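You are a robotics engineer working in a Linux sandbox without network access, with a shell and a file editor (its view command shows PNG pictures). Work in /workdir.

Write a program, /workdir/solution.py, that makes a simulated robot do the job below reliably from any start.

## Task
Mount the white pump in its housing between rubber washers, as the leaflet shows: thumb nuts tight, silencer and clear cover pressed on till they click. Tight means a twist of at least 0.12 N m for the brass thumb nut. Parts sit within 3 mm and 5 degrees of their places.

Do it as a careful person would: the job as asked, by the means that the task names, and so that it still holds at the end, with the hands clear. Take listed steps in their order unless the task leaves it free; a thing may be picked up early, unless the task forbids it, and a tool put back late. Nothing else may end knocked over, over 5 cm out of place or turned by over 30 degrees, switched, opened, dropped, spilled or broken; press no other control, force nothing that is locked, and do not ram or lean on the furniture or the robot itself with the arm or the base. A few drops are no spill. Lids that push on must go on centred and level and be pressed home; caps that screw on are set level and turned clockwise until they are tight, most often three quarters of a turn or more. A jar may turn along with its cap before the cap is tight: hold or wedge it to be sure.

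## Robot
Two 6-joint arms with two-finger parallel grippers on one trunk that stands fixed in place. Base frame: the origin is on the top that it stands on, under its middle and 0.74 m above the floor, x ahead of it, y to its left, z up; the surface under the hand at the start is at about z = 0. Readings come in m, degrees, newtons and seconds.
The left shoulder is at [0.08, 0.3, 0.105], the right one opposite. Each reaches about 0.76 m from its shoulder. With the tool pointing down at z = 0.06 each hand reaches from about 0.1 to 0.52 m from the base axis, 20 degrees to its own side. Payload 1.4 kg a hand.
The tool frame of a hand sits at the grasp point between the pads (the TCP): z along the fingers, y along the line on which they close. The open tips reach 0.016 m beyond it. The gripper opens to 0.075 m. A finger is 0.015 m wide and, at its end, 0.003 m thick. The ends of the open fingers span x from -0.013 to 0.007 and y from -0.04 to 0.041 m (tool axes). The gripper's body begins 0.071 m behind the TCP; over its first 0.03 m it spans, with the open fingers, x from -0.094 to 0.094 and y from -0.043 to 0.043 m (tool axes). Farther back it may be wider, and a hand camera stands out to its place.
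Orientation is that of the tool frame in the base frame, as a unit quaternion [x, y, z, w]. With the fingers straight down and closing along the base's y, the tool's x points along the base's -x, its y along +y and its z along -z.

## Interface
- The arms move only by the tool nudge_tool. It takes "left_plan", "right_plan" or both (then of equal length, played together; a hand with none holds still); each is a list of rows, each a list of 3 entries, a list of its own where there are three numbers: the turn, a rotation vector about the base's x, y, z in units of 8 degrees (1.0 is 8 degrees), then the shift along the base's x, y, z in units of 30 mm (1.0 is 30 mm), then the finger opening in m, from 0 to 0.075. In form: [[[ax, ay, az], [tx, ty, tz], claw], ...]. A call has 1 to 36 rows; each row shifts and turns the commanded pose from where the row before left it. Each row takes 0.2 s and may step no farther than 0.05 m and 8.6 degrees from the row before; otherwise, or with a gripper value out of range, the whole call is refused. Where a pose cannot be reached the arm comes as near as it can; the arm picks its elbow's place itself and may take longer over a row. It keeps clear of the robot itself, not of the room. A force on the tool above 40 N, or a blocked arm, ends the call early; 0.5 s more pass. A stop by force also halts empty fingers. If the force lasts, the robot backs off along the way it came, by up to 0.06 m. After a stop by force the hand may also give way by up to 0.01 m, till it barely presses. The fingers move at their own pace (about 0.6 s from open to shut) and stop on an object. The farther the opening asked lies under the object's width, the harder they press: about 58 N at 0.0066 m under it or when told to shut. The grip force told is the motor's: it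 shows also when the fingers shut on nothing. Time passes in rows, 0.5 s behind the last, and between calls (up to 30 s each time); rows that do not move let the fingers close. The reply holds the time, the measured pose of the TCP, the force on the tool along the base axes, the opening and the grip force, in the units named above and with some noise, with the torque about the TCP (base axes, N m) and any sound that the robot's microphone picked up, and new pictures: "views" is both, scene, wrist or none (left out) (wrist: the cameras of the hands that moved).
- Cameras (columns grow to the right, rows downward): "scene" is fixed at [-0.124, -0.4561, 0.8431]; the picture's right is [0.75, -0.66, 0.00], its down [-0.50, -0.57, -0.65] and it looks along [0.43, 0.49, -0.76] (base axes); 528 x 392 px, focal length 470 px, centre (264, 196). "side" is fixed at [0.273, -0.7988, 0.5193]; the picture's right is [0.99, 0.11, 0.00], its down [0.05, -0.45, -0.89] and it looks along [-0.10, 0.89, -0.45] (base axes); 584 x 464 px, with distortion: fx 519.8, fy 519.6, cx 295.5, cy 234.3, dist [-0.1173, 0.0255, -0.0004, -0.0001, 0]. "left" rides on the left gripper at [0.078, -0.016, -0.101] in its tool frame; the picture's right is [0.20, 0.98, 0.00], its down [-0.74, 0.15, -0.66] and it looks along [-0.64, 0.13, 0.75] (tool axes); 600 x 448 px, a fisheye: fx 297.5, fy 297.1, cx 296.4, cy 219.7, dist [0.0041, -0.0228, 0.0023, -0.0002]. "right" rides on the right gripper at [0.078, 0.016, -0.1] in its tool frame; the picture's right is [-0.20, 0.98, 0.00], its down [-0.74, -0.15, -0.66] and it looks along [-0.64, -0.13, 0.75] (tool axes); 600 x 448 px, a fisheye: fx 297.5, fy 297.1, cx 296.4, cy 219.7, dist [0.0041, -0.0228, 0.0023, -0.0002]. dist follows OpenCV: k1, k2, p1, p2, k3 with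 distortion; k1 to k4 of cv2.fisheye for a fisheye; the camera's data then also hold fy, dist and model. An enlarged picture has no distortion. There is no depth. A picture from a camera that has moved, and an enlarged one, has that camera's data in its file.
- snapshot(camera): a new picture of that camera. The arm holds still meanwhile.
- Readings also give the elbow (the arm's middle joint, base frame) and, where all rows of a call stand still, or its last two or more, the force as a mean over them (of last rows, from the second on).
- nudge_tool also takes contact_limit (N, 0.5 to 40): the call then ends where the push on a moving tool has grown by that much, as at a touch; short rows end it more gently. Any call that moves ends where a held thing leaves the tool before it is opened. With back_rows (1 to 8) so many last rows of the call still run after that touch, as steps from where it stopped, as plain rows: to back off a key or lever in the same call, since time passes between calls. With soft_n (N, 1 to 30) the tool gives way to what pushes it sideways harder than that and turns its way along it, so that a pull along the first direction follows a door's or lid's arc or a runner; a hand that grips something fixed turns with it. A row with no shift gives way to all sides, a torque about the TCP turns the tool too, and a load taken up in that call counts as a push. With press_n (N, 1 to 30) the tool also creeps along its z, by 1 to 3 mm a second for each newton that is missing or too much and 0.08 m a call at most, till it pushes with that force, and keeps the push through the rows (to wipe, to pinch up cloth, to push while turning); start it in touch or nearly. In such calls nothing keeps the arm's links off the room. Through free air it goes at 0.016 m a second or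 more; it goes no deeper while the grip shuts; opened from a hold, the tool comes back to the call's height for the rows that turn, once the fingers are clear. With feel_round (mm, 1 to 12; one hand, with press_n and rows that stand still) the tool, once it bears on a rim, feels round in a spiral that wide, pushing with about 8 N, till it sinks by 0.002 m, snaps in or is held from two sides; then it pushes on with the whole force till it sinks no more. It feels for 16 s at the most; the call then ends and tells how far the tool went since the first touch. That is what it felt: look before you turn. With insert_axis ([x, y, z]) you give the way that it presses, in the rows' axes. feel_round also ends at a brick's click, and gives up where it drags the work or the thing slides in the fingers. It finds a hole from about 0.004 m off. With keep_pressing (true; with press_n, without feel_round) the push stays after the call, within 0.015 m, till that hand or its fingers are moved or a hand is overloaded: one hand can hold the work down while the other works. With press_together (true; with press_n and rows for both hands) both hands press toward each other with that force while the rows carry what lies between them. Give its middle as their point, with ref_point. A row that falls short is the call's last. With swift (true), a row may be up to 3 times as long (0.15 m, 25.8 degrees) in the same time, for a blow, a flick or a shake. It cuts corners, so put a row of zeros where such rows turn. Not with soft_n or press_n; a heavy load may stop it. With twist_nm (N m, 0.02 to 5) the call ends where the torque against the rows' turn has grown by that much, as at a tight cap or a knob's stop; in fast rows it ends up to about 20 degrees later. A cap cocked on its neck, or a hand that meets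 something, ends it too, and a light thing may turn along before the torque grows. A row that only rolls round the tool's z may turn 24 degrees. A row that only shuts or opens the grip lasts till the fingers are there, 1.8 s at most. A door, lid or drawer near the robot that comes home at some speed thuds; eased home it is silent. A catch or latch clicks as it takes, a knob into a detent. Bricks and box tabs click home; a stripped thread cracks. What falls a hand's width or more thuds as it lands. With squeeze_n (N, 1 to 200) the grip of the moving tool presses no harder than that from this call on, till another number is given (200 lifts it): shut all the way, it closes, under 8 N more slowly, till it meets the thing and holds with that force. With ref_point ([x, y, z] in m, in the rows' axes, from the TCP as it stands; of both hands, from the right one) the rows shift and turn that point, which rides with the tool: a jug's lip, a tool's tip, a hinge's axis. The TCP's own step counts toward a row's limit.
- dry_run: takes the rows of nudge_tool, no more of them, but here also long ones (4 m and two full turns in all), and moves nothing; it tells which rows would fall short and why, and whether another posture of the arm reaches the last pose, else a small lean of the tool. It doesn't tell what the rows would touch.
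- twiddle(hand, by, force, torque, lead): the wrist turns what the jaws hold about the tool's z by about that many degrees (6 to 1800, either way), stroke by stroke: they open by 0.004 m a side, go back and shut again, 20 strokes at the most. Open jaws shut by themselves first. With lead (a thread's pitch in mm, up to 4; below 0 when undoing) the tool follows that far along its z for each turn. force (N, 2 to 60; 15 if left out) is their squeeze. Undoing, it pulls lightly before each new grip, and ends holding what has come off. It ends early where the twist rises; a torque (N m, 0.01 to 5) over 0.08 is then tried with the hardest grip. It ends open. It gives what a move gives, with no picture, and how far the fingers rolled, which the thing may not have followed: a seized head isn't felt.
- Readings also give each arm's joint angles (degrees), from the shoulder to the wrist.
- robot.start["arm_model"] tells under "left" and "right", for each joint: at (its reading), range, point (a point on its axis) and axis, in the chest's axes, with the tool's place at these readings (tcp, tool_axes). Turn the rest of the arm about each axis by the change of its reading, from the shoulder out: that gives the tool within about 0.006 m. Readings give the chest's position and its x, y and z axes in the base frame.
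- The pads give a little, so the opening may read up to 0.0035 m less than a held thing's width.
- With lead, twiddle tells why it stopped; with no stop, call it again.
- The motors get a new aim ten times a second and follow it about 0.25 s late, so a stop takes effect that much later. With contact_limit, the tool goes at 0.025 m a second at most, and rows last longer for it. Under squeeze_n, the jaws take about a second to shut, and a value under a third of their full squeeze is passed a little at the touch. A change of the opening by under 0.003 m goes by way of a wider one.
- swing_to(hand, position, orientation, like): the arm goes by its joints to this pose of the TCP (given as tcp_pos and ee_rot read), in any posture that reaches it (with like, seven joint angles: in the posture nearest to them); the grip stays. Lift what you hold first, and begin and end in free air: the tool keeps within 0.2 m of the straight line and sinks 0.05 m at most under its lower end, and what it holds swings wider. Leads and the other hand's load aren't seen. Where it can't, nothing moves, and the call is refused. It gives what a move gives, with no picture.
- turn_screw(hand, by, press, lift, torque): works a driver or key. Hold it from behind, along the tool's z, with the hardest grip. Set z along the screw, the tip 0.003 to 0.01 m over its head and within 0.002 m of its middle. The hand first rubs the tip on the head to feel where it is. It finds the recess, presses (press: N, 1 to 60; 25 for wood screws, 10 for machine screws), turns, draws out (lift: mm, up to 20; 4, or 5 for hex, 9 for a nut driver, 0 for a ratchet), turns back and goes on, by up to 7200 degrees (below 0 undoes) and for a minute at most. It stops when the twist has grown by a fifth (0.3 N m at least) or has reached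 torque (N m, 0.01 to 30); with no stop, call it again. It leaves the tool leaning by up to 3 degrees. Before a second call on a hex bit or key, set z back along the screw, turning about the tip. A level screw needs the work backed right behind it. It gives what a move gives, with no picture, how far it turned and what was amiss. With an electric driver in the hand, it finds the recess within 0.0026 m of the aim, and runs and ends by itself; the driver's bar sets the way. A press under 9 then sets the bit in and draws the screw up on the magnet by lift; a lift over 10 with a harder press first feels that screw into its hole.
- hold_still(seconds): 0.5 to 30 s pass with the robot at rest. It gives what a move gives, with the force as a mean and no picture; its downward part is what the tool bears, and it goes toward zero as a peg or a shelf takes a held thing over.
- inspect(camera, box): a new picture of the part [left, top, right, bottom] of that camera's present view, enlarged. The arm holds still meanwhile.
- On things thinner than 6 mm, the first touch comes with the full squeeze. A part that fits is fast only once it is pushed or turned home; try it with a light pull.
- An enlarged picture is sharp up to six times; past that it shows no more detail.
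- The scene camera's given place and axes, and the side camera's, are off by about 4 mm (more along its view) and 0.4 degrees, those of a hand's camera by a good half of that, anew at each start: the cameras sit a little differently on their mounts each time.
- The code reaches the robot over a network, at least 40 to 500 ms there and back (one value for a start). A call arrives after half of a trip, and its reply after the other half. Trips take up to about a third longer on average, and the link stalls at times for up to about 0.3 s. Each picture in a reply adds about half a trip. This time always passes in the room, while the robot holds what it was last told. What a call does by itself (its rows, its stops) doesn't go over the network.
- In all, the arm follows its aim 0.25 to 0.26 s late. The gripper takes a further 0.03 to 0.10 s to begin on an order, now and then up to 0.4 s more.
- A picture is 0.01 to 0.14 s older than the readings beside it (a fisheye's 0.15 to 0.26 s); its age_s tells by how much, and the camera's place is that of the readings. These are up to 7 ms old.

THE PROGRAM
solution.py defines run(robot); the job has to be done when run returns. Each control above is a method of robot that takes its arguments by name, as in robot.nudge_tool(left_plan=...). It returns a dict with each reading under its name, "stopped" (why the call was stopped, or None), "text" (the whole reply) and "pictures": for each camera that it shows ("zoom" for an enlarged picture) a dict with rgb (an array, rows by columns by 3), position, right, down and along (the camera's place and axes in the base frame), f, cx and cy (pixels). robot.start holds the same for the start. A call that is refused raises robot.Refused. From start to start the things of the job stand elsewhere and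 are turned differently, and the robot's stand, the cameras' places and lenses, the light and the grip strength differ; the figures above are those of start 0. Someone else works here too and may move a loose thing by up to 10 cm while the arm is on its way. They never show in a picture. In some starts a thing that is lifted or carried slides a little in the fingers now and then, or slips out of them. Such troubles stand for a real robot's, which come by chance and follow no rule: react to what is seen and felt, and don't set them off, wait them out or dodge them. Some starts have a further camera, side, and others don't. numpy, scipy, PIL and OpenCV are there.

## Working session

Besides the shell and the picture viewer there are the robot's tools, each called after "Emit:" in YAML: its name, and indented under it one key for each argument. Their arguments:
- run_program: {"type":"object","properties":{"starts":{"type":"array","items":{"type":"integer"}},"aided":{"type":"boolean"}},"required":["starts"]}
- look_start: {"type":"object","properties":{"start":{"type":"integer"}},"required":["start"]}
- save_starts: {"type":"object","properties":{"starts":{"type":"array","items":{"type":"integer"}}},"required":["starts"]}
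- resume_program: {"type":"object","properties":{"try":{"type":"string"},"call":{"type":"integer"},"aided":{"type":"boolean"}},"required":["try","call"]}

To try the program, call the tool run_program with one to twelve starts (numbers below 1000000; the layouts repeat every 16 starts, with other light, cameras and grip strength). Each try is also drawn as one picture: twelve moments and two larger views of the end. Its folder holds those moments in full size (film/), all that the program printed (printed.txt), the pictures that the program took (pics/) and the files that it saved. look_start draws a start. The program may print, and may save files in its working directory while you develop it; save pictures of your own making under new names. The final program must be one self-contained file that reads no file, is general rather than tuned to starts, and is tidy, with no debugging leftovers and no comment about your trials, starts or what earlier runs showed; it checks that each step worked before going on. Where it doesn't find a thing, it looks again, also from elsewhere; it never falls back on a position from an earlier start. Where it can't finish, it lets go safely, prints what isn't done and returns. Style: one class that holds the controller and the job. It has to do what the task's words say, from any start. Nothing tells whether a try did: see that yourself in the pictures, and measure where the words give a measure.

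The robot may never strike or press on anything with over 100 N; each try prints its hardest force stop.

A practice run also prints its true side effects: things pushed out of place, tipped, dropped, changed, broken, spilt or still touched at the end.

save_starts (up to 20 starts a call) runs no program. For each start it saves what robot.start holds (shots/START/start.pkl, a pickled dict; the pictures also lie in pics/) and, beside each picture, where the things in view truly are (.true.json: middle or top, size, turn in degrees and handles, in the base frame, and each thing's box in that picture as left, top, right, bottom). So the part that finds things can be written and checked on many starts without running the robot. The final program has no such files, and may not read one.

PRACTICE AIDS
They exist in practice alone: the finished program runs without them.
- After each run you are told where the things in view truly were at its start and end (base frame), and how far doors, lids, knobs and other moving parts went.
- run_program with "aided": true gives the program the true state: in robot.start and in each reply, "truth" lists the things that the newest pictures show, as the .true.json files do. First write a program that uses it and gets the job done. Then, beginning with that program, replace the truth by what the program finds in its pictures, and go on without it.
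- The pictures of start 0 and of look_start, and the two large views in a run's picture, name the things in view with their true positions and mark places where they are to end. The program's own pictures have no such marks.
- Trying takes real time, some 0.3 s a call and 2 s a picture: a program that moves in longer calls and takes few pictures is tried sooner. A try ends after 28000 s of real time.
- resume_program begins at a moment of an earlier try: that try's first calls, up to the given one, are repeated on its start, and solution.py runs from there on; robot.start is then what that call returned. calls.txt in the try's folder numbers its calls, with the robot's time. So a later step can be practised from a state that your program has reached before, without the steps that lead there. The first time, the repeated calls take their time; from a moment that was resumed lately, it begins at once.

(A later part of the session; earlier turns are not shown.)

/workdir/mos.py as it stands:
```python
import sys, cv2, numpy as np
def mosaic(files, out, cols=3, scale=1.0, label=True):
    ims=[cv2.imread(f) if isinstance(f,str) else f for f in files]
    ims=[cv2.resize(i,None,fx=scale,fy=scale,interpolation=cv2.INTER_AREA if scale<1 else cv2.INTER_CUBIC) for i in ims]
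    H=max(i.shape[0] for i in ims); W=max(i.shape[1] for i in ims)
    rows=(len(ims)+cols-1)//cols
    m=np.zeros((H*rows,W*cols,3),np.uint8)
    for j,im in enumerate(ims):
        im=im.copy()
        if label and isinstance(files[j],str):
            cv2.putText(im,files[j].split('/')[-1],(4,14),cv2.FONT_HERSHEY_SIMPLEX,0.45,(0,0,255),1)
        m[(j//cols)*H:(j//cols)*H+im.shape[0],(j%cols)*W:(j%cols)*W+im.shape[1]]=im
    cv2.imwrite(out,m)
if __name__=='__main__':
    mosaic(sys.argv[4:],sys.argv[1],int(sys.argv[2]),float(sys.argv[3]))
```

```bash
cd /workdir; ls runs/005_start2 runs/005_start2/pics; cat runs/005_start2/printed.txt | cut -c1-400
```

```text
runs/005_start2:
calls.txt
film
film.png
log.pkl
pics
printed.txt
solution.py

runs/005_start2/pics:
000_left.json
000_left.png
000_right.json
000_right.png
000_scene.json
000_scene.png
000_side.json
000_side.png
066_right.json
066_right.png
067_scene.json
067_scene.png
068_side.json
068_side.png
069_right.json
069_right.png
070_zoom.json
070_zoom.png
071_zoom.json
071_zoom.png
072_right.json
072_right.png
073_right.json
073_right.png
075_zoom.json
075_zoom.png
/workdir/runs/005_start2
 [0. 0. 0.] [0. 0. 0.] 0.9 [0.3984, -0.2961, 0.1172] [0.34 1.72 0.  ] [0.5, 0.6, 0.0] [0.4, 26.5, 0.0, 73.9, 81.3, 89.7, 0.5] None
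t: 0.9
left_tcp_pos: [0.3987, 0.2957, 0.1104]
left_ee_rot: [0.002, 1.0, -0.004, -0.007]
left_ft_force: [-0.7, 0.0, 0.3]
left_mean force: [0.33, -0.17, 0.0]
left_ft_torque: [0.01, 0.02, -0.01]
left_grip_width: 0.075
left_grasp_force: 0.1
left_joint angles: [0.5, 25.6, 0.0, 76.6, 78.6, 89.5, 0.3]
left_elbow: [0.1938, 0.2989, 0.343]
right_tcp_pos: [0.3984, -0.2961, 0.1172]
right_ee_rot: [0.0, 1.0, 0.003, -0.015]
right_ft_force: [0.5, 0.6, 0.0]
right_mean force: [-0.11, 0.16, -0.13]
right_ft_torque: [0.0, -0.02, 0.02]
right_grip_width: 0.075
right_grasp_force: 0.1
right_joint angles: [0.4, 26.5, 0.0, 73.9, 81.3, 89.7, 0.5]
right_elbow: [0.1979, -0.299, 0.341]
right joints allow a turn about the tool's z of: [120.0, -120.0]
chest position: [0.0001, 0.0, 0.1048]
chest axes: [[1.0, 0.0, 0.0], [0.0, 1.0, 0.0], [0.0, 0.0, 1.0]]
['stopped', 'text', 't', 'left_tcp_pos', 'left_ee_rot', 'left_ft_force', 'left_mean force', 'left_ft_torque', 'left_grip_width', 'left_grasp_force', 'left_joint angles', 'left_elbow', 'right_tcp_pos', 'right_ee_rot', 'right_ft_force', 'right_mean force', 'right_ft_torque', 'right_grip_width', 'right_grasp_force', 'right_joint angles', 'right_elbow', "right joints allow a turn about the tool's z of
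 [0. 0. 0.] [0. 0. 0.] 1.8 [0.3984, -0.2961, 0.1172] [0.34 1.72 0.  ] [0.3, 0.3, 0.9] [0.4, 26.5, 0.0, 73.9, 81.3, 89.7, 0.5] None
 [0. 0. 0.] [0. 0. 0.] 2.8 [0.3984, -0.2961, 0.1172] [0.34 1.72 0.  ] [-0.4, 0.1, -0.1] [0.4, 26.5, 0.0, 73.9, 81.3, 89.7, 0.5] None
 [0. 0. 0.] [0. 0. 0.] 3.7 [0.3984, -0.2961, 0.1172] [0.34 1.72 0.  ] [0.6, 0.3, -0.1] [0.4, 26.5, 0.0, 73.9, 81.3, 89.7, 0.5] None
 [ 0.  0. 60.] [0. 0. 0.] 4.9 [0.3998, -0.2964, 0.1451] [0.34 0.69 0.  ] [-5.4, 0.3, -3.8] [0.4, 26.6, 0.0, 67.1, 87.0, 89.7, 0.4] None
 [-70. 270.   0.] [0. 0. 0.] 7.6 [0.3449, -0.0824, 0.1446] [0.8  0.34 0.  ] [-2.7, -2.3, -1.6] [33.1, 28.5, 0.0, 64.4, 86.9, 89.1, 33.1] None
 [0. 0. 0.] [0. 0. 0.] 8.6 [0.3448, -0.0825, 0.1447] [0.8  0.34 0.11] [-1.9, -2.6, -1.2] [33.1, 28.5, 0.0, 64.4, 87.0, 89.1, 33.1] None
 [1. 0. 0.] [0. 0. 0.] 9.5 [0.3452, -0.0826, 0.1445] [0.8  0.34 0.  ] [-1.5, -2.2, -0.5] [33.1, 28.5, 0.0, 64.4, 86.9, 89.1, 33.0] None
 [1. 0. 0.] [0. 0. 0.] 10.4 [0.3451, -0.0826, 0.1446] [0.8  0.34 0.  ] [-2.7, -1.7, -1.5] [33.1, 28.5, 0.0, 64.4, 86.9, 89.1, 33.0] None
 [1. 0. 0.] [0. 0. 0.] 11.3 [0.3474, -0.0819, 0.1442] [0.92 0.23 0.  ] [-7.4, -5.7, -4.7] [33.0, 29.0, 0.0, 63.7, 87.0, 89.1, 33.0] None
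 [1. 0. 0.] [0. 0. 0.] 12.3 [0.3485, -0.0816, 0.1447] [ 1.03  0.11 -0.11] [-3.5, -2.1, -2.2] [33.0, 29.0, 0.0, 63.5, 87.0, 89.1, 33.0] None
 [1. 0. 0.] [0. 0. 0.] 13.2 [0.3485, -0.0816, 0.1437] [1.03 0.11 0.  ] [-5.8, -4.2, -3.4] [32.9, 29.2, 0.0, 63.5, 86.9, 89.1, 33.0] None
 [1. 0. 0.] [0. 0. 0.] 14.2 [0.3503, -0.0813, 0.1433] [ 1.03  0.11 -0.11] [-3.0, -0.8, -1.9] [32.8, 29.5, 0.0, 63.1, 86.9, 89.1, 32.9] None
 [1. 0. 0.] [0. 0. 0.] 15.1 [0.351, -0.081, 0.1439] [ 1.15  0.   -0.11] [-2.9, -0.4, -1.9] [32.8, 29.5, 0.0, 62.9, 86.9, 89.1, 32.9] None
 [1. 0. 0.] [0. 0. 0.] 16.0 [0.3515, -0.0813, 0.1436] [ 1.15  0.11 -0.11] [-2.7, -1.8, -2.2] [32.7, 29.6, 0.0, 62.9, 86.9, 89.0, 32.8] None
 [-1.  0.  0.] [0. 0. 0.] 16.9 [0.3515, -0.0814, 0.1437] [ 1.15  0.   -0.11] [-2.8, -1.7, -2.3] [32.7, 29.6, 0.0, 62.9, 86.9, 89.0, 32.8] None
 [-1.  0.  0.] [0. 0. 0.] 17.8 [0.3515, -0.0812, 0.1438] [ 1.15  0.   -0.11] [-0.6, 0.7, -0.4] [32.7, 29.6, 0.0, 62.9, 86.9, 89.0, 32.9] None
 [-1.  0.  0.] [0. 0. 0.] 18.8 [0.3495, -0.0818, 0.1418] [ 0.92  0.34 -0.11] [3.2, 1.7, 0.9] [32.8, 29.6, 0.0, 63.4, 86.9, 89.0, 32.9] None
 [-1.  0.  0.] [0. 0. 0.] 19.7 [0.349, -0.0814, 0.1416] [0.8  0.46 0.  ] [3.1, 1.6, 0.6] [32.9, 29.6, 0.0, 63.5, 86.9, 89.0, 32.9] None
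 [-1.  0.  0.] [0. 0. 0.] 20.6 [0.3472, -0.082, 0.1416] [0.69 0.69 0.  ] [1.6, 0.6, -0.4] [32.9, 29.4, 0.0, 63.8, 87.0, 89.0, 32.9] None
 [-1.  0.  0.] [0. 0. 0.] 21.6 [0.3468, -0.0821, 0.1419] [0.69 0.57 0.11] [2.5, 2.5, 0.1] [33.0, 29.2, 0.0, 64.0, 86.9, 89.0, 32.9] None
 [-1.  0.  0.] [0. 0. 0.] 22.5 [0.3451, -0.0825, 0.142] [0.69 0.69 0.11] [6.6, 5.3, 4.1] [33.0, 28.9, 0.0, 64.5, 86.9, 89.0, 33.0] None
 [-1.  0.  0.] [0. 0. 0.] 23.5 [0.3452, -0.0828, 0.1418] [0.57 0.8  0.11] [3.2, 2.0, 1.0] [33.0, 28.9, 0.0, 64.5, 86.9, 89.0, 32.9] None
 [0. 1. 0.] [0. 0. 0.] 24.4 [0.3446, -0.0821, 0.1419] [0.57 0.8  0.  ] [1.9, 0.6, 1.0] [33.2, 28.9, 0.0, 64.5, 87.0, 89.0, 33.1] None
 [0. 1. 0.] [0. 0. 0.] 25.3 [0.3444, -0.082, 0.1418] [0.57 0.92 0.  ] [0.6, -0.6, -0.9] [33.2, 28.9, 0.0, 64.5, 87.0, 89.0, 33.2] None
 [0. 1. 0.] [0. 0. 0.] 26.2 [0.3441, -0.0808, 0.1417] [0.57 0.8  0.  ] [0.6, -1.0, -1.0] [33.3, 28.9, 0.0, 64.5, 86.9, 89.0, 33.3] None
 [0. 1. 0.] [0. 0. 0.] 27.2 [0.3431, -0.0801, 0.1417] [0.57 0.8  0.  ] [0.0, 0.3, -1.4] [33.5, 28.9, 0.0, 64.5, 86.9, 89.0, 33.5] None
 [0. 1. 0.] [0. 0. 0.] 28.1 [0.3438, -0.0794, 0.1423] [0.69 0.69 0.  ] [-1.9, -0.8, -2.0] [33.5, 28.9, 0.0, 64.3, 86.9, 89.0, 33.5] None
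 [0. 1. 0.] [0. 0. 0.] 29.1 [0.3434, -0.0785, 0.1424] [0.69 0.69 0.  ] [-1.0, -1.4, -1.1] [33.7, 28.9, 0.0, 64.3, 86.9, 89.0, 33.7] None
 [0. 1. 0.] [0. 0. 0.] 30.0 [0.3438, -0.0779, 0.1432] [0.92 0.46 0.  ] [-1.5, -3.3, -1.2] [33.7, 29.0, 0.0, 64.0, 86.9, 89.0, 33.7] None
 [0. 1. 0.] [0. 0. 0.] 30.9 [0.3439, -0.0759, 0.1435] [1.03 0.34 0.  ] [-2.9, -1.6, -2.4] [33.9, 29.1, 0.0, 63.8, 86.9, 89.0, 34.0] None
 [ 0. -1.  0.] [0. 0. 0.] 31.9 [0.3441, -0.076, 0.1437] [1.03 0.34 0.  ] [0.9, 0.7, -1.1] [33.9, 29.1, 0.0, 63.7, 86.9, 89.0, 33.9] None
 [ 0. -1.  0.] [0. 0. 0.] 32.8 [0.344, -0.0765, 0.1434] [ 0.92  0.46 -0.11] [1.2, 0.9, 1.0] [33.9, 29.1, 0.0, 63.8, 86.9, 89.0, 33.9] None
 [ 0. -1.  0.] [0. 0. 0.] 33.8 [0.3445, -0.0778, 0.1427] [ 0.92  0.46 -0.23] [7.5, 5.4, 4.5] [33.6, 29.0, 0.0, 64.1, 86.8, 89.0, 33.9] None
 [ 0. -1.  0.] [0. 0. 0.] 34.8 [0.3436, -0.0779, 0.1425] [ 0.8   0.57 -0.23] [-0.6, 0.0, -1.4] [33.7, 29.1, 0.0, 64.1, 87.0, 89.0, 33.9] None
 [ 0. -1.  0.] [0. 0. 0.] 35.7 [0.3439, -0.0782, 0.1425] [ 0.8   0.57 -0.23] [2.5, 2.3, 1.8] [33.6, 29.0, 0.0, 64.1, 86.9, 89.0, 33.8] None
 [ 0. -1.  0.] [0. 0. 0.] 36.7 [0.3435, -0.0797, 0.1423] [ 0.69  0.69 -0.23] [2.4, 1.1, 0.9] [33.5, 28.9, 0.0, 64.4, 86.9, 89.0, 33.7] None
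 [ 0. -1.  0.] [0. 0. 0.] 37.6 [0.3434, -0.0816, 0.1422] [ 0.69  0.8  -0.23] [7.2, 6.9, 3.4] [33.3, 28.6, 0.0, 64.8, 86.8, 89.0, 33.5] None
 [ 0. -1.  0.] [0. 0. 0.] 38.6 [0.3434, -0.0829, 0.1422] [ 0.57  0.92 -0.23] [1.5, 2.3, 0.8] [33.1, 28.6, 0.0, 64.8, 87.0, 89.0, 33.3] None
 [0. 0. 1.] [0. 0. 0.] 39.5 [0.3434, -0.0827, 0.1421] [ 0.57  0.92 -0.23] [2.3, 2.0, 0.0] [33.2, 28.6, 0.0, 64.8, 86.9, 89.0, 33.3] None
 [0. 0. 1.] [0. 0. 0.] 40.5 [0.3432, -0.0827, 0.1422] [ 0.57  0.92 -0.23] [1.0, 0.9, -1.4] [33.2, 28.6, 0.0, 64.8, 87.0, 89.0, 33.4] None
 [0. 0. 1.] [0. 0. 0.] 41.4 [0.3433, -0.0827, 0.1422] [ 0.57  0.92 -0.23] [0.1, 0.7, -0.4] [33.2, 28.6, 0.0, 64.8, 87.0, 89.0, 33.4] None
 [0. 0. 1.] [0. 0. 0.] 42.4 [0.3433, -0.0813, 0.1427] [0.69 0.8  0.  ] [-0.9, -0.5, 0.1] [33.3, 28.7, 0.0, 64.7, 87.0, 89.0, 33.4] None
 [0. 0. 1.] [0. 0. 0.] 43.3 [0.3431, -0.0816, 0.1432] [ 0.69  0.8  -0.11] [-7.2, -4.5, -4.8] [33.3, 28.6, 0.0, 64.6, 87.1, 89.0, 33.4] None
 [0. 0. 1.] [0. 0. 0.] 44.2 [0.3434, -0.082, 0.1434] [ 0.69  0.69 -0.11] [-0.3, 0.0, -1.6] [33.2, 28.6, 0.0, 64.6, 87.0, 89.0, 33.4] None
 [0. 0. 1.] [0. 0. 0.] 45.2 [0.3431, -0.082, 0.1448] [ 0.8   0.46 -0.11] [-2.6, -2.4, -3.8] [33.3, 28.3, 0.0, 64.6, 87.1, 89.1, 33.4] None
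 [0. 0. 1.] [0. 0. 0.] 46.1 [0.3431, -0.0818, 0.1449] [ 0.8   0.46 -0.11] [-1.2, 0.3, -1.0] [33.3, 28.3, 0.0, 64.6, 87.0, 89.0, 33.4] None
 [ 0.  0. -1.] [0. 0. 0.] 47.0 [0.3431, -0.0818, 0.1449] [ 0.8   0.46 -0.11] [-0.3, -0.4, -1.9] [33.3, 28.3, 0.0, 64.6, 87.0, 89.0, 33.4] None
 [ 0.  0. -1.] [0. 0. 0.] 48.0 [0.3433, -0.0817, 0.1449] [ 0.92  0.46 -0.11] [2.0, 1.0, 0.7] [33.3, 28.3, 0.0, 64.6, 87.0, 89.0, 33.4] None
 [ 0.  0. -1.] [0. 0. 0.] 48.9 [0.342, -0.0821, 0.1439] [ 0.69  0.57 -0.11] [5.2, 2.2, 2.5] [33.4, 28.2, 0.0, 65.1, 86.8, 89.0, 33.4] None
 [ 0.  0. -1.] [0. 0. 0.] 49.9 [0.3408, -0.0829, 0.1423] [ 0.46  1.03 -0.11] [3.0, 2.3, 1.8] [33.3, 28.1, 0.0, 65.6, 86.8, 89.0, 33.4] None
 [ 0.  0. -1.] [0. 0. 0.] 50.8 [0.3408, -0.0831, 0.1417] [ 0.46  1.03 -0.11] [1.7, 1.4, 0.7] [33.3, 28.2, 0.0, 65.6, 86.8, 89.0, 33.4] None
 [ 0.  0. -1.] [0. 0. 0.] 51.8 [0.3404, -0.0836, 0.1409] [ 0.46  1.15 -0.11] [5.7, 3.7, 3.5] [33.3, 28.0, 0.0, 66.1, 86.5, 89.0, 33.4] None
 [ 0.  0. -1.] [0. 0. 0.] 52.7 [0.3401, -0.0833, 0.1404] [ 0.46  1.15 -0.11] [2.8, 1.3, 2.0] [33.4, 28.0, 0.0, 66.2, 86.5, 89.0, 33.4] None
 [ 0.  0. -1.] [0. 0. 0.] 53.6 [0.3405, -0.0838, 0.1388] [ 0.46  1.15 -0.11] [2.5, 1.7, 1.4] [33.3, 28.0, 0.0, 66.6, 86.2, 89.0, 33.4] None
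hold 57.4 [0.3405, -0.0838, 0.1389] [ 0.46  1.15 -0.11] [2.8, 2.3, 1.4] [33.3, 28.0, 0.0, 66.6, 86.2, 89.0, 33.4] None
taken ['stopped', 'text', 'taken', 'truth', 'pictures']
 [  0.   0. -40.] [0. 0. 0.] 59.6 [0.341, -0.0838, 0.0999] [ 0.46  1.15 -0.23] [3.4, 2.6, 2.6] [33.2, 27.3, 0.0, 76.6, 76.9, 89.0, 33.4] None
2.65 times; it has an f, cx and cy of its own {'position': array([ 0.2643, -0.0674,  0.2025]), 'right': array([ 2.039e-01,  9.790e-01, -5.000e-04]), 'down': array([ 0.7515, -0.1562,  0.641 ]), 'along': array([ 0.6274, -0.1311, -0.7676]), 'f': 789.5, 'cx': 288.0, 'cy': 495.9, 'age_s': 0.235}
[{'name': 'thick rubber washer', 'centre': [0.28, 0.191, 0.01], 'size': [0.019, 0.019, 0.009], 'yaw': -82.0, 'tilt': 0, 'foot_top_z': [0.005, 0.014]}, {'name': 'thick rubber washer', 'centre': [0.286, 0.149, 0.01], 'size': [0.019, 0.019, 0.009], 'yaw': -82.0, 'tilt': 0, 'foot_top_z': [0.005, 0.014]}, {'name': 'thick rubber washer', 'centre': [0.292, 0.108, 0.01], 'size': [0.019, 0.019, 0.009], 'ya
0.70 times; it has an f, cx and cy of its own {'position': array([ 0.2643, -0.0674,  0.2025]), 'right': array([ 2.039e-01,  9.790e-01, -5.000e-04]), 'down': array([ 0.7515, -0.1562,  0.6409]), 'along': array([ 0.6273, -0.1311, -0.7676]), 'f': 208.1, 'cx': 446.0, 'cy': 446.0, 'age_s': 0.206}
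 [0. 0. 0.] [0. 0. 0.] 62.3 [0.3406, -0.0842, 0.0999] [ 0.46  1.38 -0.34] [1.8, 1.2, 0.4] [33.1, 27.3, 0.0, 76.6, 77.0, 88.9, 33.4] None
 [0. 0. 0.] [0. 0. 0.] 64.2 [0.3407, -0.0841, 0.1004] [ 0.46  1.15 -0.34] [1.8, 1.4, 1.1] [33.1, 27.2, 0.0, 76.7, 76.9, 88.9, 33.4] None
5.76 times; it has an f, cx and cy of its own {'position': array([ 0.2644, -0.068 ,  0.203 ]), 'right': array([0.2047, 0.9788, 0.003 ]), 'down': array([ 0.7509, -0.1589,  0.641 ]), 'along': array([ 0.6279, -0.129 , -0.7675]), 'f': 1712.9, 'cx': 277.6, 'cy': 612.1, 'age_s': 0.236}
```

```bash
cd /workdir; P=runs/005_start2/pics; python3 mos.py tmp/m.png 3 1 $P/066_right.png $P/067_scene.png $P/068_side.png $P/069_right.png $P/070_zoom.png $P/072_right.png $P/073_right.png $P/075_zoom.png; python3 -c "
import cv2
for n in ['070','071','075']: print(cv2.imread('$P/'+n+'_zoom.png').shape)"
```

```text
(600, 600, 3)
(600, 600, 3)
(600, 600, 3)
```

View /workdir/tmp/m.png

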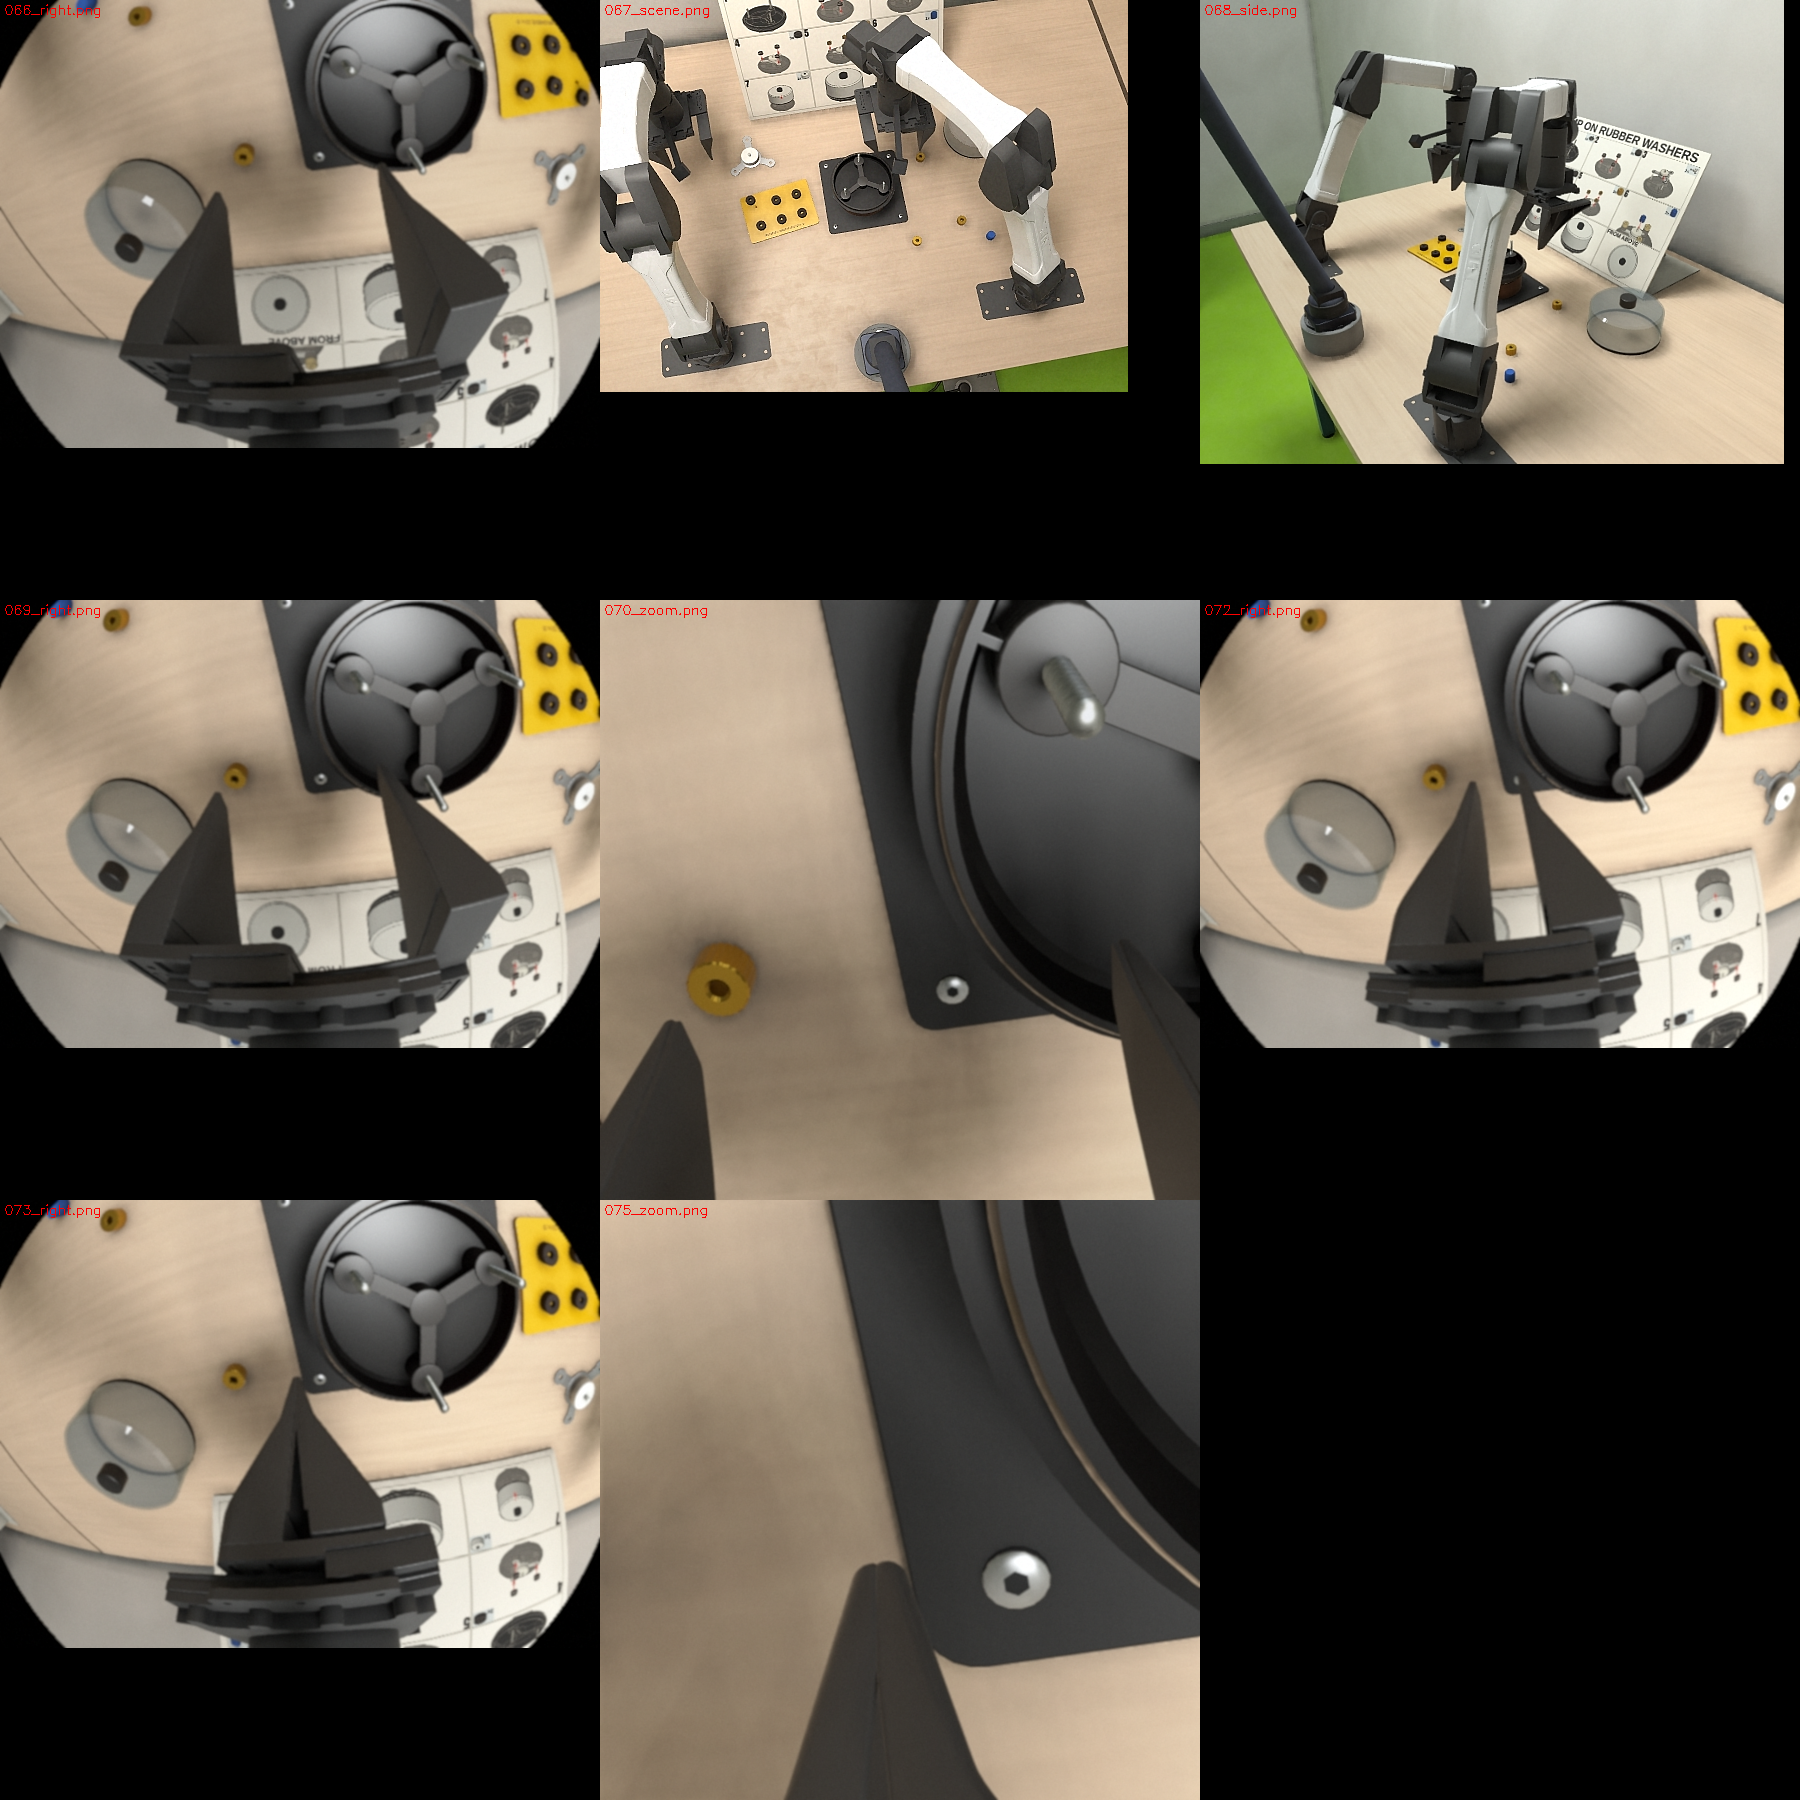

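View /workdir/runs/005_start2/pics/071_zoom.png

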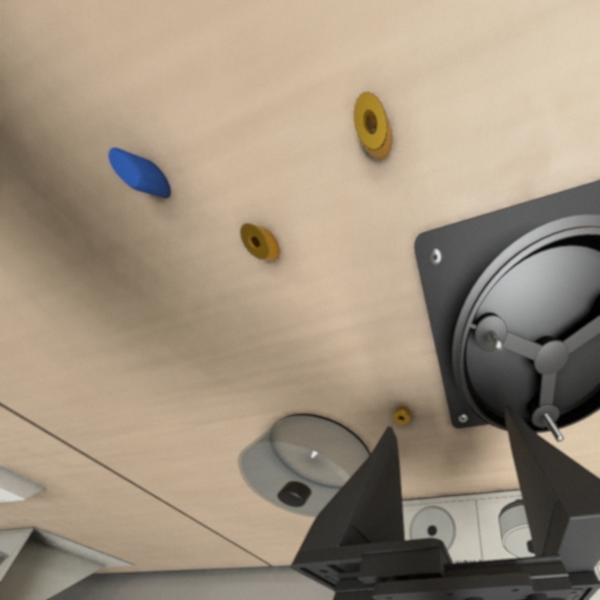

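```bash
cd /workdir; cat > kin.py <<'EOF'
import numpy as np
from scipy.spatial.transform import Rotation as Rot
def rodr(a,t):
    K=np.array([[0,-a[2],a[1]],[a[2],0,-a[0]],[-a[1],a[0],0]])
    return np.eye(3)+np.sin(t)*K+(1-np.cos(t))*K@K
def logr(R): return Rot.from_matrix(R).as_rotvec()
def expr(v): return Rot.from_rotvec(v).as_matrix()
class Kin:
    def __init__(s,start,hand):
        m=start['arm_model'][hand]; c=np.array(start['chest position'])
        s.use=[i for i,a in enumerate(m['axis']) if np.linalg.norm(a)>0.5]
        s.at=np.radians(m['at'])[s.use]; s.rng=np.radians(m['range'])[s.use]
        s.pt=np.array(m['point'])[s.use]+c; ax=np.array(m['axis'])[s.use]; s.ax=ax/np.linalg.norm(ax,axis=1)[:,None]
        s.p0=np.array(m['tcp'])+c; s.R0=Rot.from_matrix(np.array(m['tool_axes']).T).as_matrix()
    def fk(s,q,jac=False):
        R=np.eye(3); t=np.zeros(3); A=[];P=[]
        for a,p,d in zip(s.ax,s.pt,q-s.at):
            A.append(R@a); P.append(R@p+t)
            r=rodr(a,d); t=t+R@(p-r@p); R=R@r
        p=R@s.p0+t; R=R@s.R0
        if not jac: return p,R
        A=np.array(A);P=np.array(P)
        return p,R,np.vstack([np.cross(A,p-P).T,A.T]),P
    def ik(s,p,R,q=None,margin=0.0):
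        if q is None:
            q=s.at.copy(); d=p-s.pt[0]; q[0]=s.at[0]+s.ax[0][2]*np.arctan2(d[1],d[0]); 
        q=q.copy()
        for _ in range(60):
            pp,RR,J,_=s.fk(q,True)
            e=np.r_[p-pp,0.2*logr(R@RR.T)]; J[3:]*=0.2
            if np.linalg.norm(e)<1e-6: break
            dq=J.T@np.linalg.solve(J@J.T+1e-5*np.eye(6),e)
            dq*=min(1,0.5/np.abs(dq).max())
            q=np.clip(q+dq,s.rng[:,0]+margin,s.rng[:,1]-margin)
        return q,np.linalg.norm(e)
DOWN=np.diag([-1.,1,-1])
def tool_rot(yaw,tilt=0):
    "yaw: direction (deg) the camera looks along; tilt: tips lean that way"
    return Rot.from_euler('z',yaw,degrees=True).as_matrix()@Rot.from_euler('y',-tilt,degrees=True).as_matrix()@DOWN
EOF
python3 - <<'EOF'
import pickle,numpy as np
from kin import *
s=pickle.load(open('shots/2/start.pkl','rb')); k=Kin(s,'right')
L=pickle.load(open('runs/005_start2/log.pkl','rb'))
for d in L[::8]:
    q=np.radians(d['right_joint angles'])[k.use]; p,R=k.fk(q)
    print(np.round((p-d['right_tcp_pos'])*1000,2), np.round(np.degrees(logr(R@Rot.from_quat(d['right_ee_rot']).as_matrix().T)),2))
for tilt in (0,5,10,20,30,40):
    out=[]
    for r in (0.08,0.12,0.2,0.3,0.35,0.38,0.4,0.42,0.44,0.46,0.48,0.5,0.55,0.6,0.65):
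        zs=[z for z in np.arange(0.01,0.3,0.005) if k.ik(np.array([0.06+r,-0.3,z]),tool_rot(0,tilt))[1]<1e-4]
        out.append(f'{r}:{zs[0]*1000:.0f}-{zs[-1]*1000:.0f}' if zs else f'{r}:--')
    print(tilt,' '.join(out))
print([ (t['name'],t.get('box')) for t in L[-1]['truth'] if 'box' in t])
EOF
```

```text
[ 0.13 -0.32 -0.21] [-0.06 -0.01 -0.1 ]
[ 0.03  0.12 -0.26] [ 0.06 -0.02  0.1 ]
[-0.15  0.01 -0.4 ] [ 0.02  0.04 -0.08]
[-0.21  0.15 -0.07] [ 0.04 -0.03 -0.  ]
[-0.09  0.27 -0.34] [ 0.02 -0.06  0.12]
[-0.03  0.34  0.19] [ 0.04 -0.03  0.03]
[-0.11  0.09 -0.01] [-0.03  0.01  0.02]
[-0.22 -0.12 -0.4 ] [-0.06  0.08  0.02]
0 0.08:10-135 0.12:10-155 0.2:10-175 0.3:10-165 0.35:10-145 0.38:10-125 0.4:10-110 0.42:10-90 0.44:10-65 0.46:10-30 0.48:-- 0.5:-- 0.55:-- 0.6:-- 0.65:--
5 0.08:10-145 0.12:10-170 0.2:10-195 0.3:10-190 0.35:10-170 0.38:10-155 0.4:10-140 0.42:10-125 0.44:10-105 0.46:10-75 0.48:10-40 0.5:-- 0.55:-- 0.6:-- 0.65:--
10 0.08:10-150 0.12:10-180 0.2:10-210 0.3:10-210 0.35:10-195 0.38:10-185 0.4:10-170 0.42:10-155 0.44:10-140 0.46:10-115 0.48:10-85 0.5:10-45 0.55:-- 0.6:-- 0.65:--
20 0.08:10-170 0.12:10-210 0.2:10-245 0.3:10-255 0.35:10-250 0.38:10-235 0.4:10-225 0.42:10-215 0.44:10-200 0.46:10-185 0.48:10-160 0.5:10-135 0.55:10-25 0.6:-- 0.65:--
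30 0.08:10-200 0.12:10-240 0.2:10-290 0.3:10-295 0.35:10-295 0.38:10-290 0.4:10-280 0.42:10-270 0.44:10-260 0.46:10-240 0.48:10-225 0.5:10-200 0.55:10-130 0.6:10-10 0.65:--
40 0.08:55-240 0.12:10-285 0.2:10-295 0.3:10-295 0.35:10-295 0.38:10-295 0.4:10-295 0.42:10-295 0.44:10-295 0.46:10-295 0.48:10-280 0.5:10-260 0.55:10-205 0.6:10-125 0.65:--
[]
```

```bash
cd /workdir; df -h . | tail -1
cat > lib.py <<'EOF'
import numpy as np, pickle, cv2
from kin import *
def fish_px(pic,d):
    d=np.atleast_2d(d); r=np.hypot(d[:,0],d[:,1])+1e-12; th=np.arctan2(r,d[:,2]); k=pic['dist']
    td=th*(1+k[0]*th**2+k[1]*th**4+k[2]*th**6+k[3]*th**8)
    return np.c_[pic['cx']+pic['f']*td*d[:,0]/r, pic['cy']+pic['fy']*td*d[:,1]/r]
def camR(pic): return Rot.from_matrix(np.c_[pic['right'],pic['down'],pic['along']]).as_matrix()
def project(pic,P,R=None,t=None):
    R=camR(pic) if R is None else R; t=np.array(pic['position']) if t is None else t
    d=(np.atleast_2d(P)-t)@R
    if pic.get('model')=='fisheye': return fish_px(pic,d)
    x=d[:,:2]/d[:,2:]
    if pic.get('model')=='radial':
        k=pic['dist']; r2=(x**2).sum(1,keepdims=True); x=x*(1+k[0]*r2+k[1]*r2**2)
    return x*[pic['f'],pic.get('fy',pic['f'])]+[pic['cx'],pic['cy']]
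class Rig:
    def __init__(s,robot):
        s.robot=robot; s.r=robot.start; s.log=[]; s.kin={h:Kin(robot.start,h) for h in('left','right')} if 'arm_model' in robot.start else None
        s.g={'left':0.075,'right':0.075}; s.cams=dict(robot.start['pictures']); s.mount={}
        for h in('left','right'):
            p,R=s.pose(h); c=s.cams[h]; s.mount[h]=(R.T@(np.array(c['position'])-p),R.T@camR(c))
    def pose(s,h): return np.array(s.r[h+'_tcp_pos']),Rot.from_quat(s.r[h+'_ee_rot']).as_matrix()
    def rec(s,tag,r,**kw):
        if 'right_tcp_pos' in r: s.r=r
        d={k:v for k,v in s.r.items() if k not in('pictures','truth','arm_model')}; d['tag']=tag; d.update(kw); d['truth']=r.get('truth')
        d['pics']={c:{**p,'rgb':cv2.imencode('.png',p['rgb'])[1]} for c,p in r.get('pictures',{}).items()}
        s.log.append(d); return r
    def nudge(s,h,d,rv=(0,0,0),n=None,g=None,hold=0,tag='',step=0.025,**kw):
        d=np.array(d,float); rv=np.array(rv,float)
        if g is not None: s.g[h]=g
        n=n or int(max(1,np.ceil(np.linalg.norm(d)/step),np.ceil(np.linalg.norm(rv)/7)))
        rows=[[list(rv/8/n),list(d/0.03/n),s.g[h]] for _ in range(n)]+[[[0,0,0],[0,0,0],s.g[h]]]*hold
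        return s.rec(tag,s.robot.nudge_tool(**{h+'_plan':rows},**kw),d=d,rv=rv,hand=h)
    def goto(s,h,p,R,it=2,**kw):
        for i in range(it):
            pp,RR=s.pose(h); s.nudge(h,np.array(p)-pp,np.degrees(logr(R@RR.T)),**kw)
        pp,RR=s.pose(h); return np.round((pp-p)*1000,1),np.round(np.degrees(logr(RR@R.T)),1)
    def zoom(s,cam,P,rad,tag=''):
        c=s.cams[cam]; R=t=None
        if cam in s.mount:
            p,Rt=s.pose(cam); t=p+Rt@s.mount[cam][0]; R=Rt@s.mount[cam][1]
            d=(np.array(P)-t)@R; x=d[:2]/d[2]; w=rad/d[2]*np.sqrt(1+x@x)
            u=fish_px(c,np.array([[x[0]+a*w,x[1]+b*w,1] for a in(-1,1) for b in(-1,1)]))
            box=[u[:2,0].max(),u[::2,1].max(),u[2:,0].min(),u[1::2,1].min()]
        else:
            u=project(c,P)[0]; w=rad*c['f']/np.linalg.norm(np.array(P)-c['position']); box=[u[0]-w,u[1]-w,u[0]+w,u[1]+w]
        H,W=c['rgb'].shape[:2]; box=[int(np.clip(round(b),0,m)) for b,m in zip(box,(W,H,W,H))]
        try: return s.rec(tag,s.robot.inspect(camera=cam,box=box),cam=cam,box=box)['pictures']['zoom']
        except s.robot.Refused as e: print('refused',tag,box,e)
    def save(s): pickle.dump(s.log,open('log.pkl','wb'))
def load(run):
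    import glob
    L=pickle.load(open(glob.glob(f'/workdir/runs/{run:03d}_*/log.pkl')[0],'rb'))
    for d in L:
        for p in d['pics'].values(): p['rgb']=cv2.imdecode(p['rgb'],1)
    return L
EOF
cat > solution.py <<'EOF'
import sys; sys.path.insert(0,'/workdir')
from lib import *
def run(robot):
    g=Rig(robot); H=np.array([0.32,-0.02,0.05])
    try:
        g.zoom('scene',H-[0,0,0.02],0.12,'H'); g.zoom('side',H,0.12,'H');g.zoom('side',H,0.07,'H')
        g.zoom('side',g.pose('right')[0],0.06,'fing')
        g.zoom('scene',[0.414,-0.275,0.036],0.09,'cover');g.zoom('side',[0.414,-0.275,0.036],0.09,'cover')
        for h,sg in(('right',1),('left',-1)):
            p,R=g.pose(h)
            g.goto(h,[0.36,-0.28*sg,0.17],tool_rot(0,15),it=1)
            for (off,yaw,tilt) in [((0.05,0.04,0.17),45,15),((0.0,0.0,0.16),45,15),((0.0,0.0,0.125),45,10),((0.0,0.0,0.125),0,10),((0.0,0.0,0.125),90,10),((0.02,0.02,0.13),45,30),((-0.02,-0.02,0.13),45,50),((-0.05,-0.05,0.13),45,70),((0.0,0.0,0.20),45,30)]:
                p=np.array([H[0]+off[0],H[1]+off[1]*sg,off[2]])
                az=np.degrees(np.arctan2(p[1]+0.3*sg,p[0]-0.06))
                R=Rot.from_euler('z',az,degrees=True).as_matrix()@Rot.from_euler('y',-tilt,degrees=True).as_matrix()@Rot.from_euler('z',yaw*sg-az,degrees=True).as_matrix()@DOWN
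                if g.kin[h].ik(p,R)[1]>1e-4: print('unreach',h,off,yaw,tilt); continue
                print(h,off,yaw,tilt,g.goto(h,p,R),g.r['stopped'])
                g.zoom(h,H-[0,0,0.02],0.125,'H'); 
                if tilt>=30: g.zoom(h,H+[0,0,0.02],0.07,'H')
            g.goto(h,[0.36,-0.3*sg,0.2],tool_rot(0,20),it=1)
    finally: g.save()
EOF
```

```text
/dev/vda        252G  1.5G   80G   2% /
```

Emit:
run_program:
  starts: [2]
  aided: true

```text
start 2: the program ran to its end; ended at 69 s after 66 calls; force stops 0; side effects: none; picture: runs/006_start2/film.png
truly, at the start (base frame, m): thick rubber washer middle [0.28, 0.191, 0.01], turned -82.0 degrees; thick rubber washer middle [0.286, 0.149, 0.01], turned -82.0 degrees; thick rubber washer middle [0.292, 0.108, 0.01], turned -82.0 degrees; thick rubber washer middle [0.336, 0.206, 0.01], turned -82.0 degrees; thick rubber washer middle [0.327, 0.155, 0.01], turned -82.0 degrees; thick rubber washer middle [0.333, 0.114, 0.01], turned -82.0 degrees; white pump middle [0.442, 0.198, 0.012], turned -84.0 degrees; brass thumb nut middle [0.371, -0.15, 0.006], turned -106.0 degrees; brass thumb nut middle [0.197, -0.107, 0.006], turned -55.0 degrees; brass thumb nut middle [0.223, -0.203, 0.006], turned 146.0 degrees; blue silencer middle [0.183, -0.252, 0.008], turned -96.0 degrees; clear pump cover middle [0.414, -0.275, 0.036], turned -112.0 degrees; yellow washer carrier middle [0.307, 0.152, 0.006], turned -82.0 degrees; black pump housing middle [0.32, -0.02, 0.056], turned -90.0 degrees; leaflet middle [0.614, -0.02, 0.133], turned -90.0 degrees
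truly, at the end (base frame, m): thick rubber washer middle [0.28, 0.191, 0.01], turned -82.0 degrees; thick rubber washer middle [0.286, 0.149, 0.01], turned -82.0 degrees; thick rubber washer middle [0.292, 0.108, 0.01], turned -82.0 degrees; thick rubber washer middle [0.336, 0.206, 0.01], turned -82.0 degrees; thick rubber washer middle [0.327, 0.155, 0.01], turned -82.0 degrees; thick rubber washer middle [0.333, 0.114, 0.01], turned -82.0 degrees; white pump middle [0.442, 0.198, 0.012], turned -84.0 degrees; brass thumb nut middle [0.371, -0.15, 0.006], turned -106.0 degrees; brass thumb nut middle [0.197, -0.107, 0.006], turned -55.0 degrees; brass thumb nut middle [0.223, -0.203, 0.006], turned 146.0 degrees; blue silencer middle [0.183, -0.252, 0.008], turned -96.0 degrees; clear pump cover middle [0.414, -0.275, 0.036], turned -112.0 degrees; yellow washer carrier middle [0.307, 0.152, 0.006], turned -82.0 degrees; black pump housing middle [0.32, -0.02, 0.056], turned -90.0 degrees; leaflet middle [0.614, -0.02, 0.133], turned -90.0 degrees
unreach right (0.05, 0.04, 0.17) 45 15
right (0.0, 0.0, 0.16) 45 15 (array([-1. , -0.6, -1.1]), array([-0.2,  0.1, -0.2])) None
right (0.0, 0.0, 0.125) 45 10 (array([ 0.3, -0.1, -0.9]), array([0. , 0.2, 0.1])) None
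right (0.0, 0.0, 0.125) 0 10 (array([-0.4, -0.2,  0.7]), array([-0.1, -0.1, -0.2])) None
right (0.0, 0.0, 0.125) 90 10 (array([ 0.8, -0.7, -1.4]), array([-0.2,  0.3, -0.2])) None
right (0.02, 0.02, 0.13) 45 30 (array([ 1.3, -0.5,  1.7]), array([-0.2, -0.3, -0. ])) None
right (-0.02, -0.02, 0.13) 45 50 (array([-0.3, -0.5, -1.9]), array([ 0.2, -0.3, -0.3])) None
right (-0.05, -0.05, 0.13) 45 70 (array([-0.8, -0.3, -0.2]), array([ 0.2, -0.2,  0.2])) None
right (0.0, 0.0, 0.2) 45 30 (array([1. , 1.1, 0.6]), array([-0.3, -0.4, -0.2])) None
unreach left (0.05, 0.04, 0.17) 45 15
left (0.0, 0.0, 0.16) 45 15 (array([0.3, 0.8, 1. ]), array([-0.4, -0.4, -0.1])) None
left (0.0, 0.0, 0.125) 45 10 (array([ 0.8,  0.1, -3.1]), array([0.2, 0.4, 0.1])) None
left (0.0, 0.0, 0.125) 0 10 (array([ 0.2,  0.3, -1.3]), array([0.3, 0.1, 0. ])) None
left (0.0, 0.0, 0.125) 90 10 (array([-0.2,  0.1,  0.2]), array([-0.1,  0.2,  0.1])) None
left (0.02, 0.02, 0.13) 45 30 (array([ 0.1,  0.9, -0.1]), array([0.3, 0. , 0. ])) None
left (-0.02, -0.02, 0.13) 45 50 (array([ 0.8,  2.5, -1.1]), array([-0.3, -0. ,  0.3])) None
left (-0.05, -0.05, 0.13) 45 70 (array([-0.1, -0.2,  1.2]), array([-0.3, -0.1,  0.1])) None
left (0.0, 0.0, 0.2) 45 30 (array([ 1. , -0.3, -0.1]), array([ 0.1,  0.1, -0. ])) None
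```

```bash
cd /workdir; python3 - <<'EOF'
from lib import *; from mos import mosaic
L=load(6); Z=[(i,d) for i,d in enumerate(L) if 'zoom' in d['pics']]
ims=[]
for j,(i,d) in enumerate(Z):
    im=d['pics']['zoom']['rgb'][:,:,::-1].copy(); cv2.putText(im,f'{j} {d["cam"]}',(5,20),0,0.7,(0,0,255),2); ims.append(im)
print(len(ims))
mosaic(ims[:6],'tmp/m.png',3,1); mosaic(ims[6:18],'tmp/m2.png',4,0.75)
print([ (t['name'],t.get('box')) for t in Z[7][1]['truth'] if 'box' in t])
EOF
```

```text
30
[]
```

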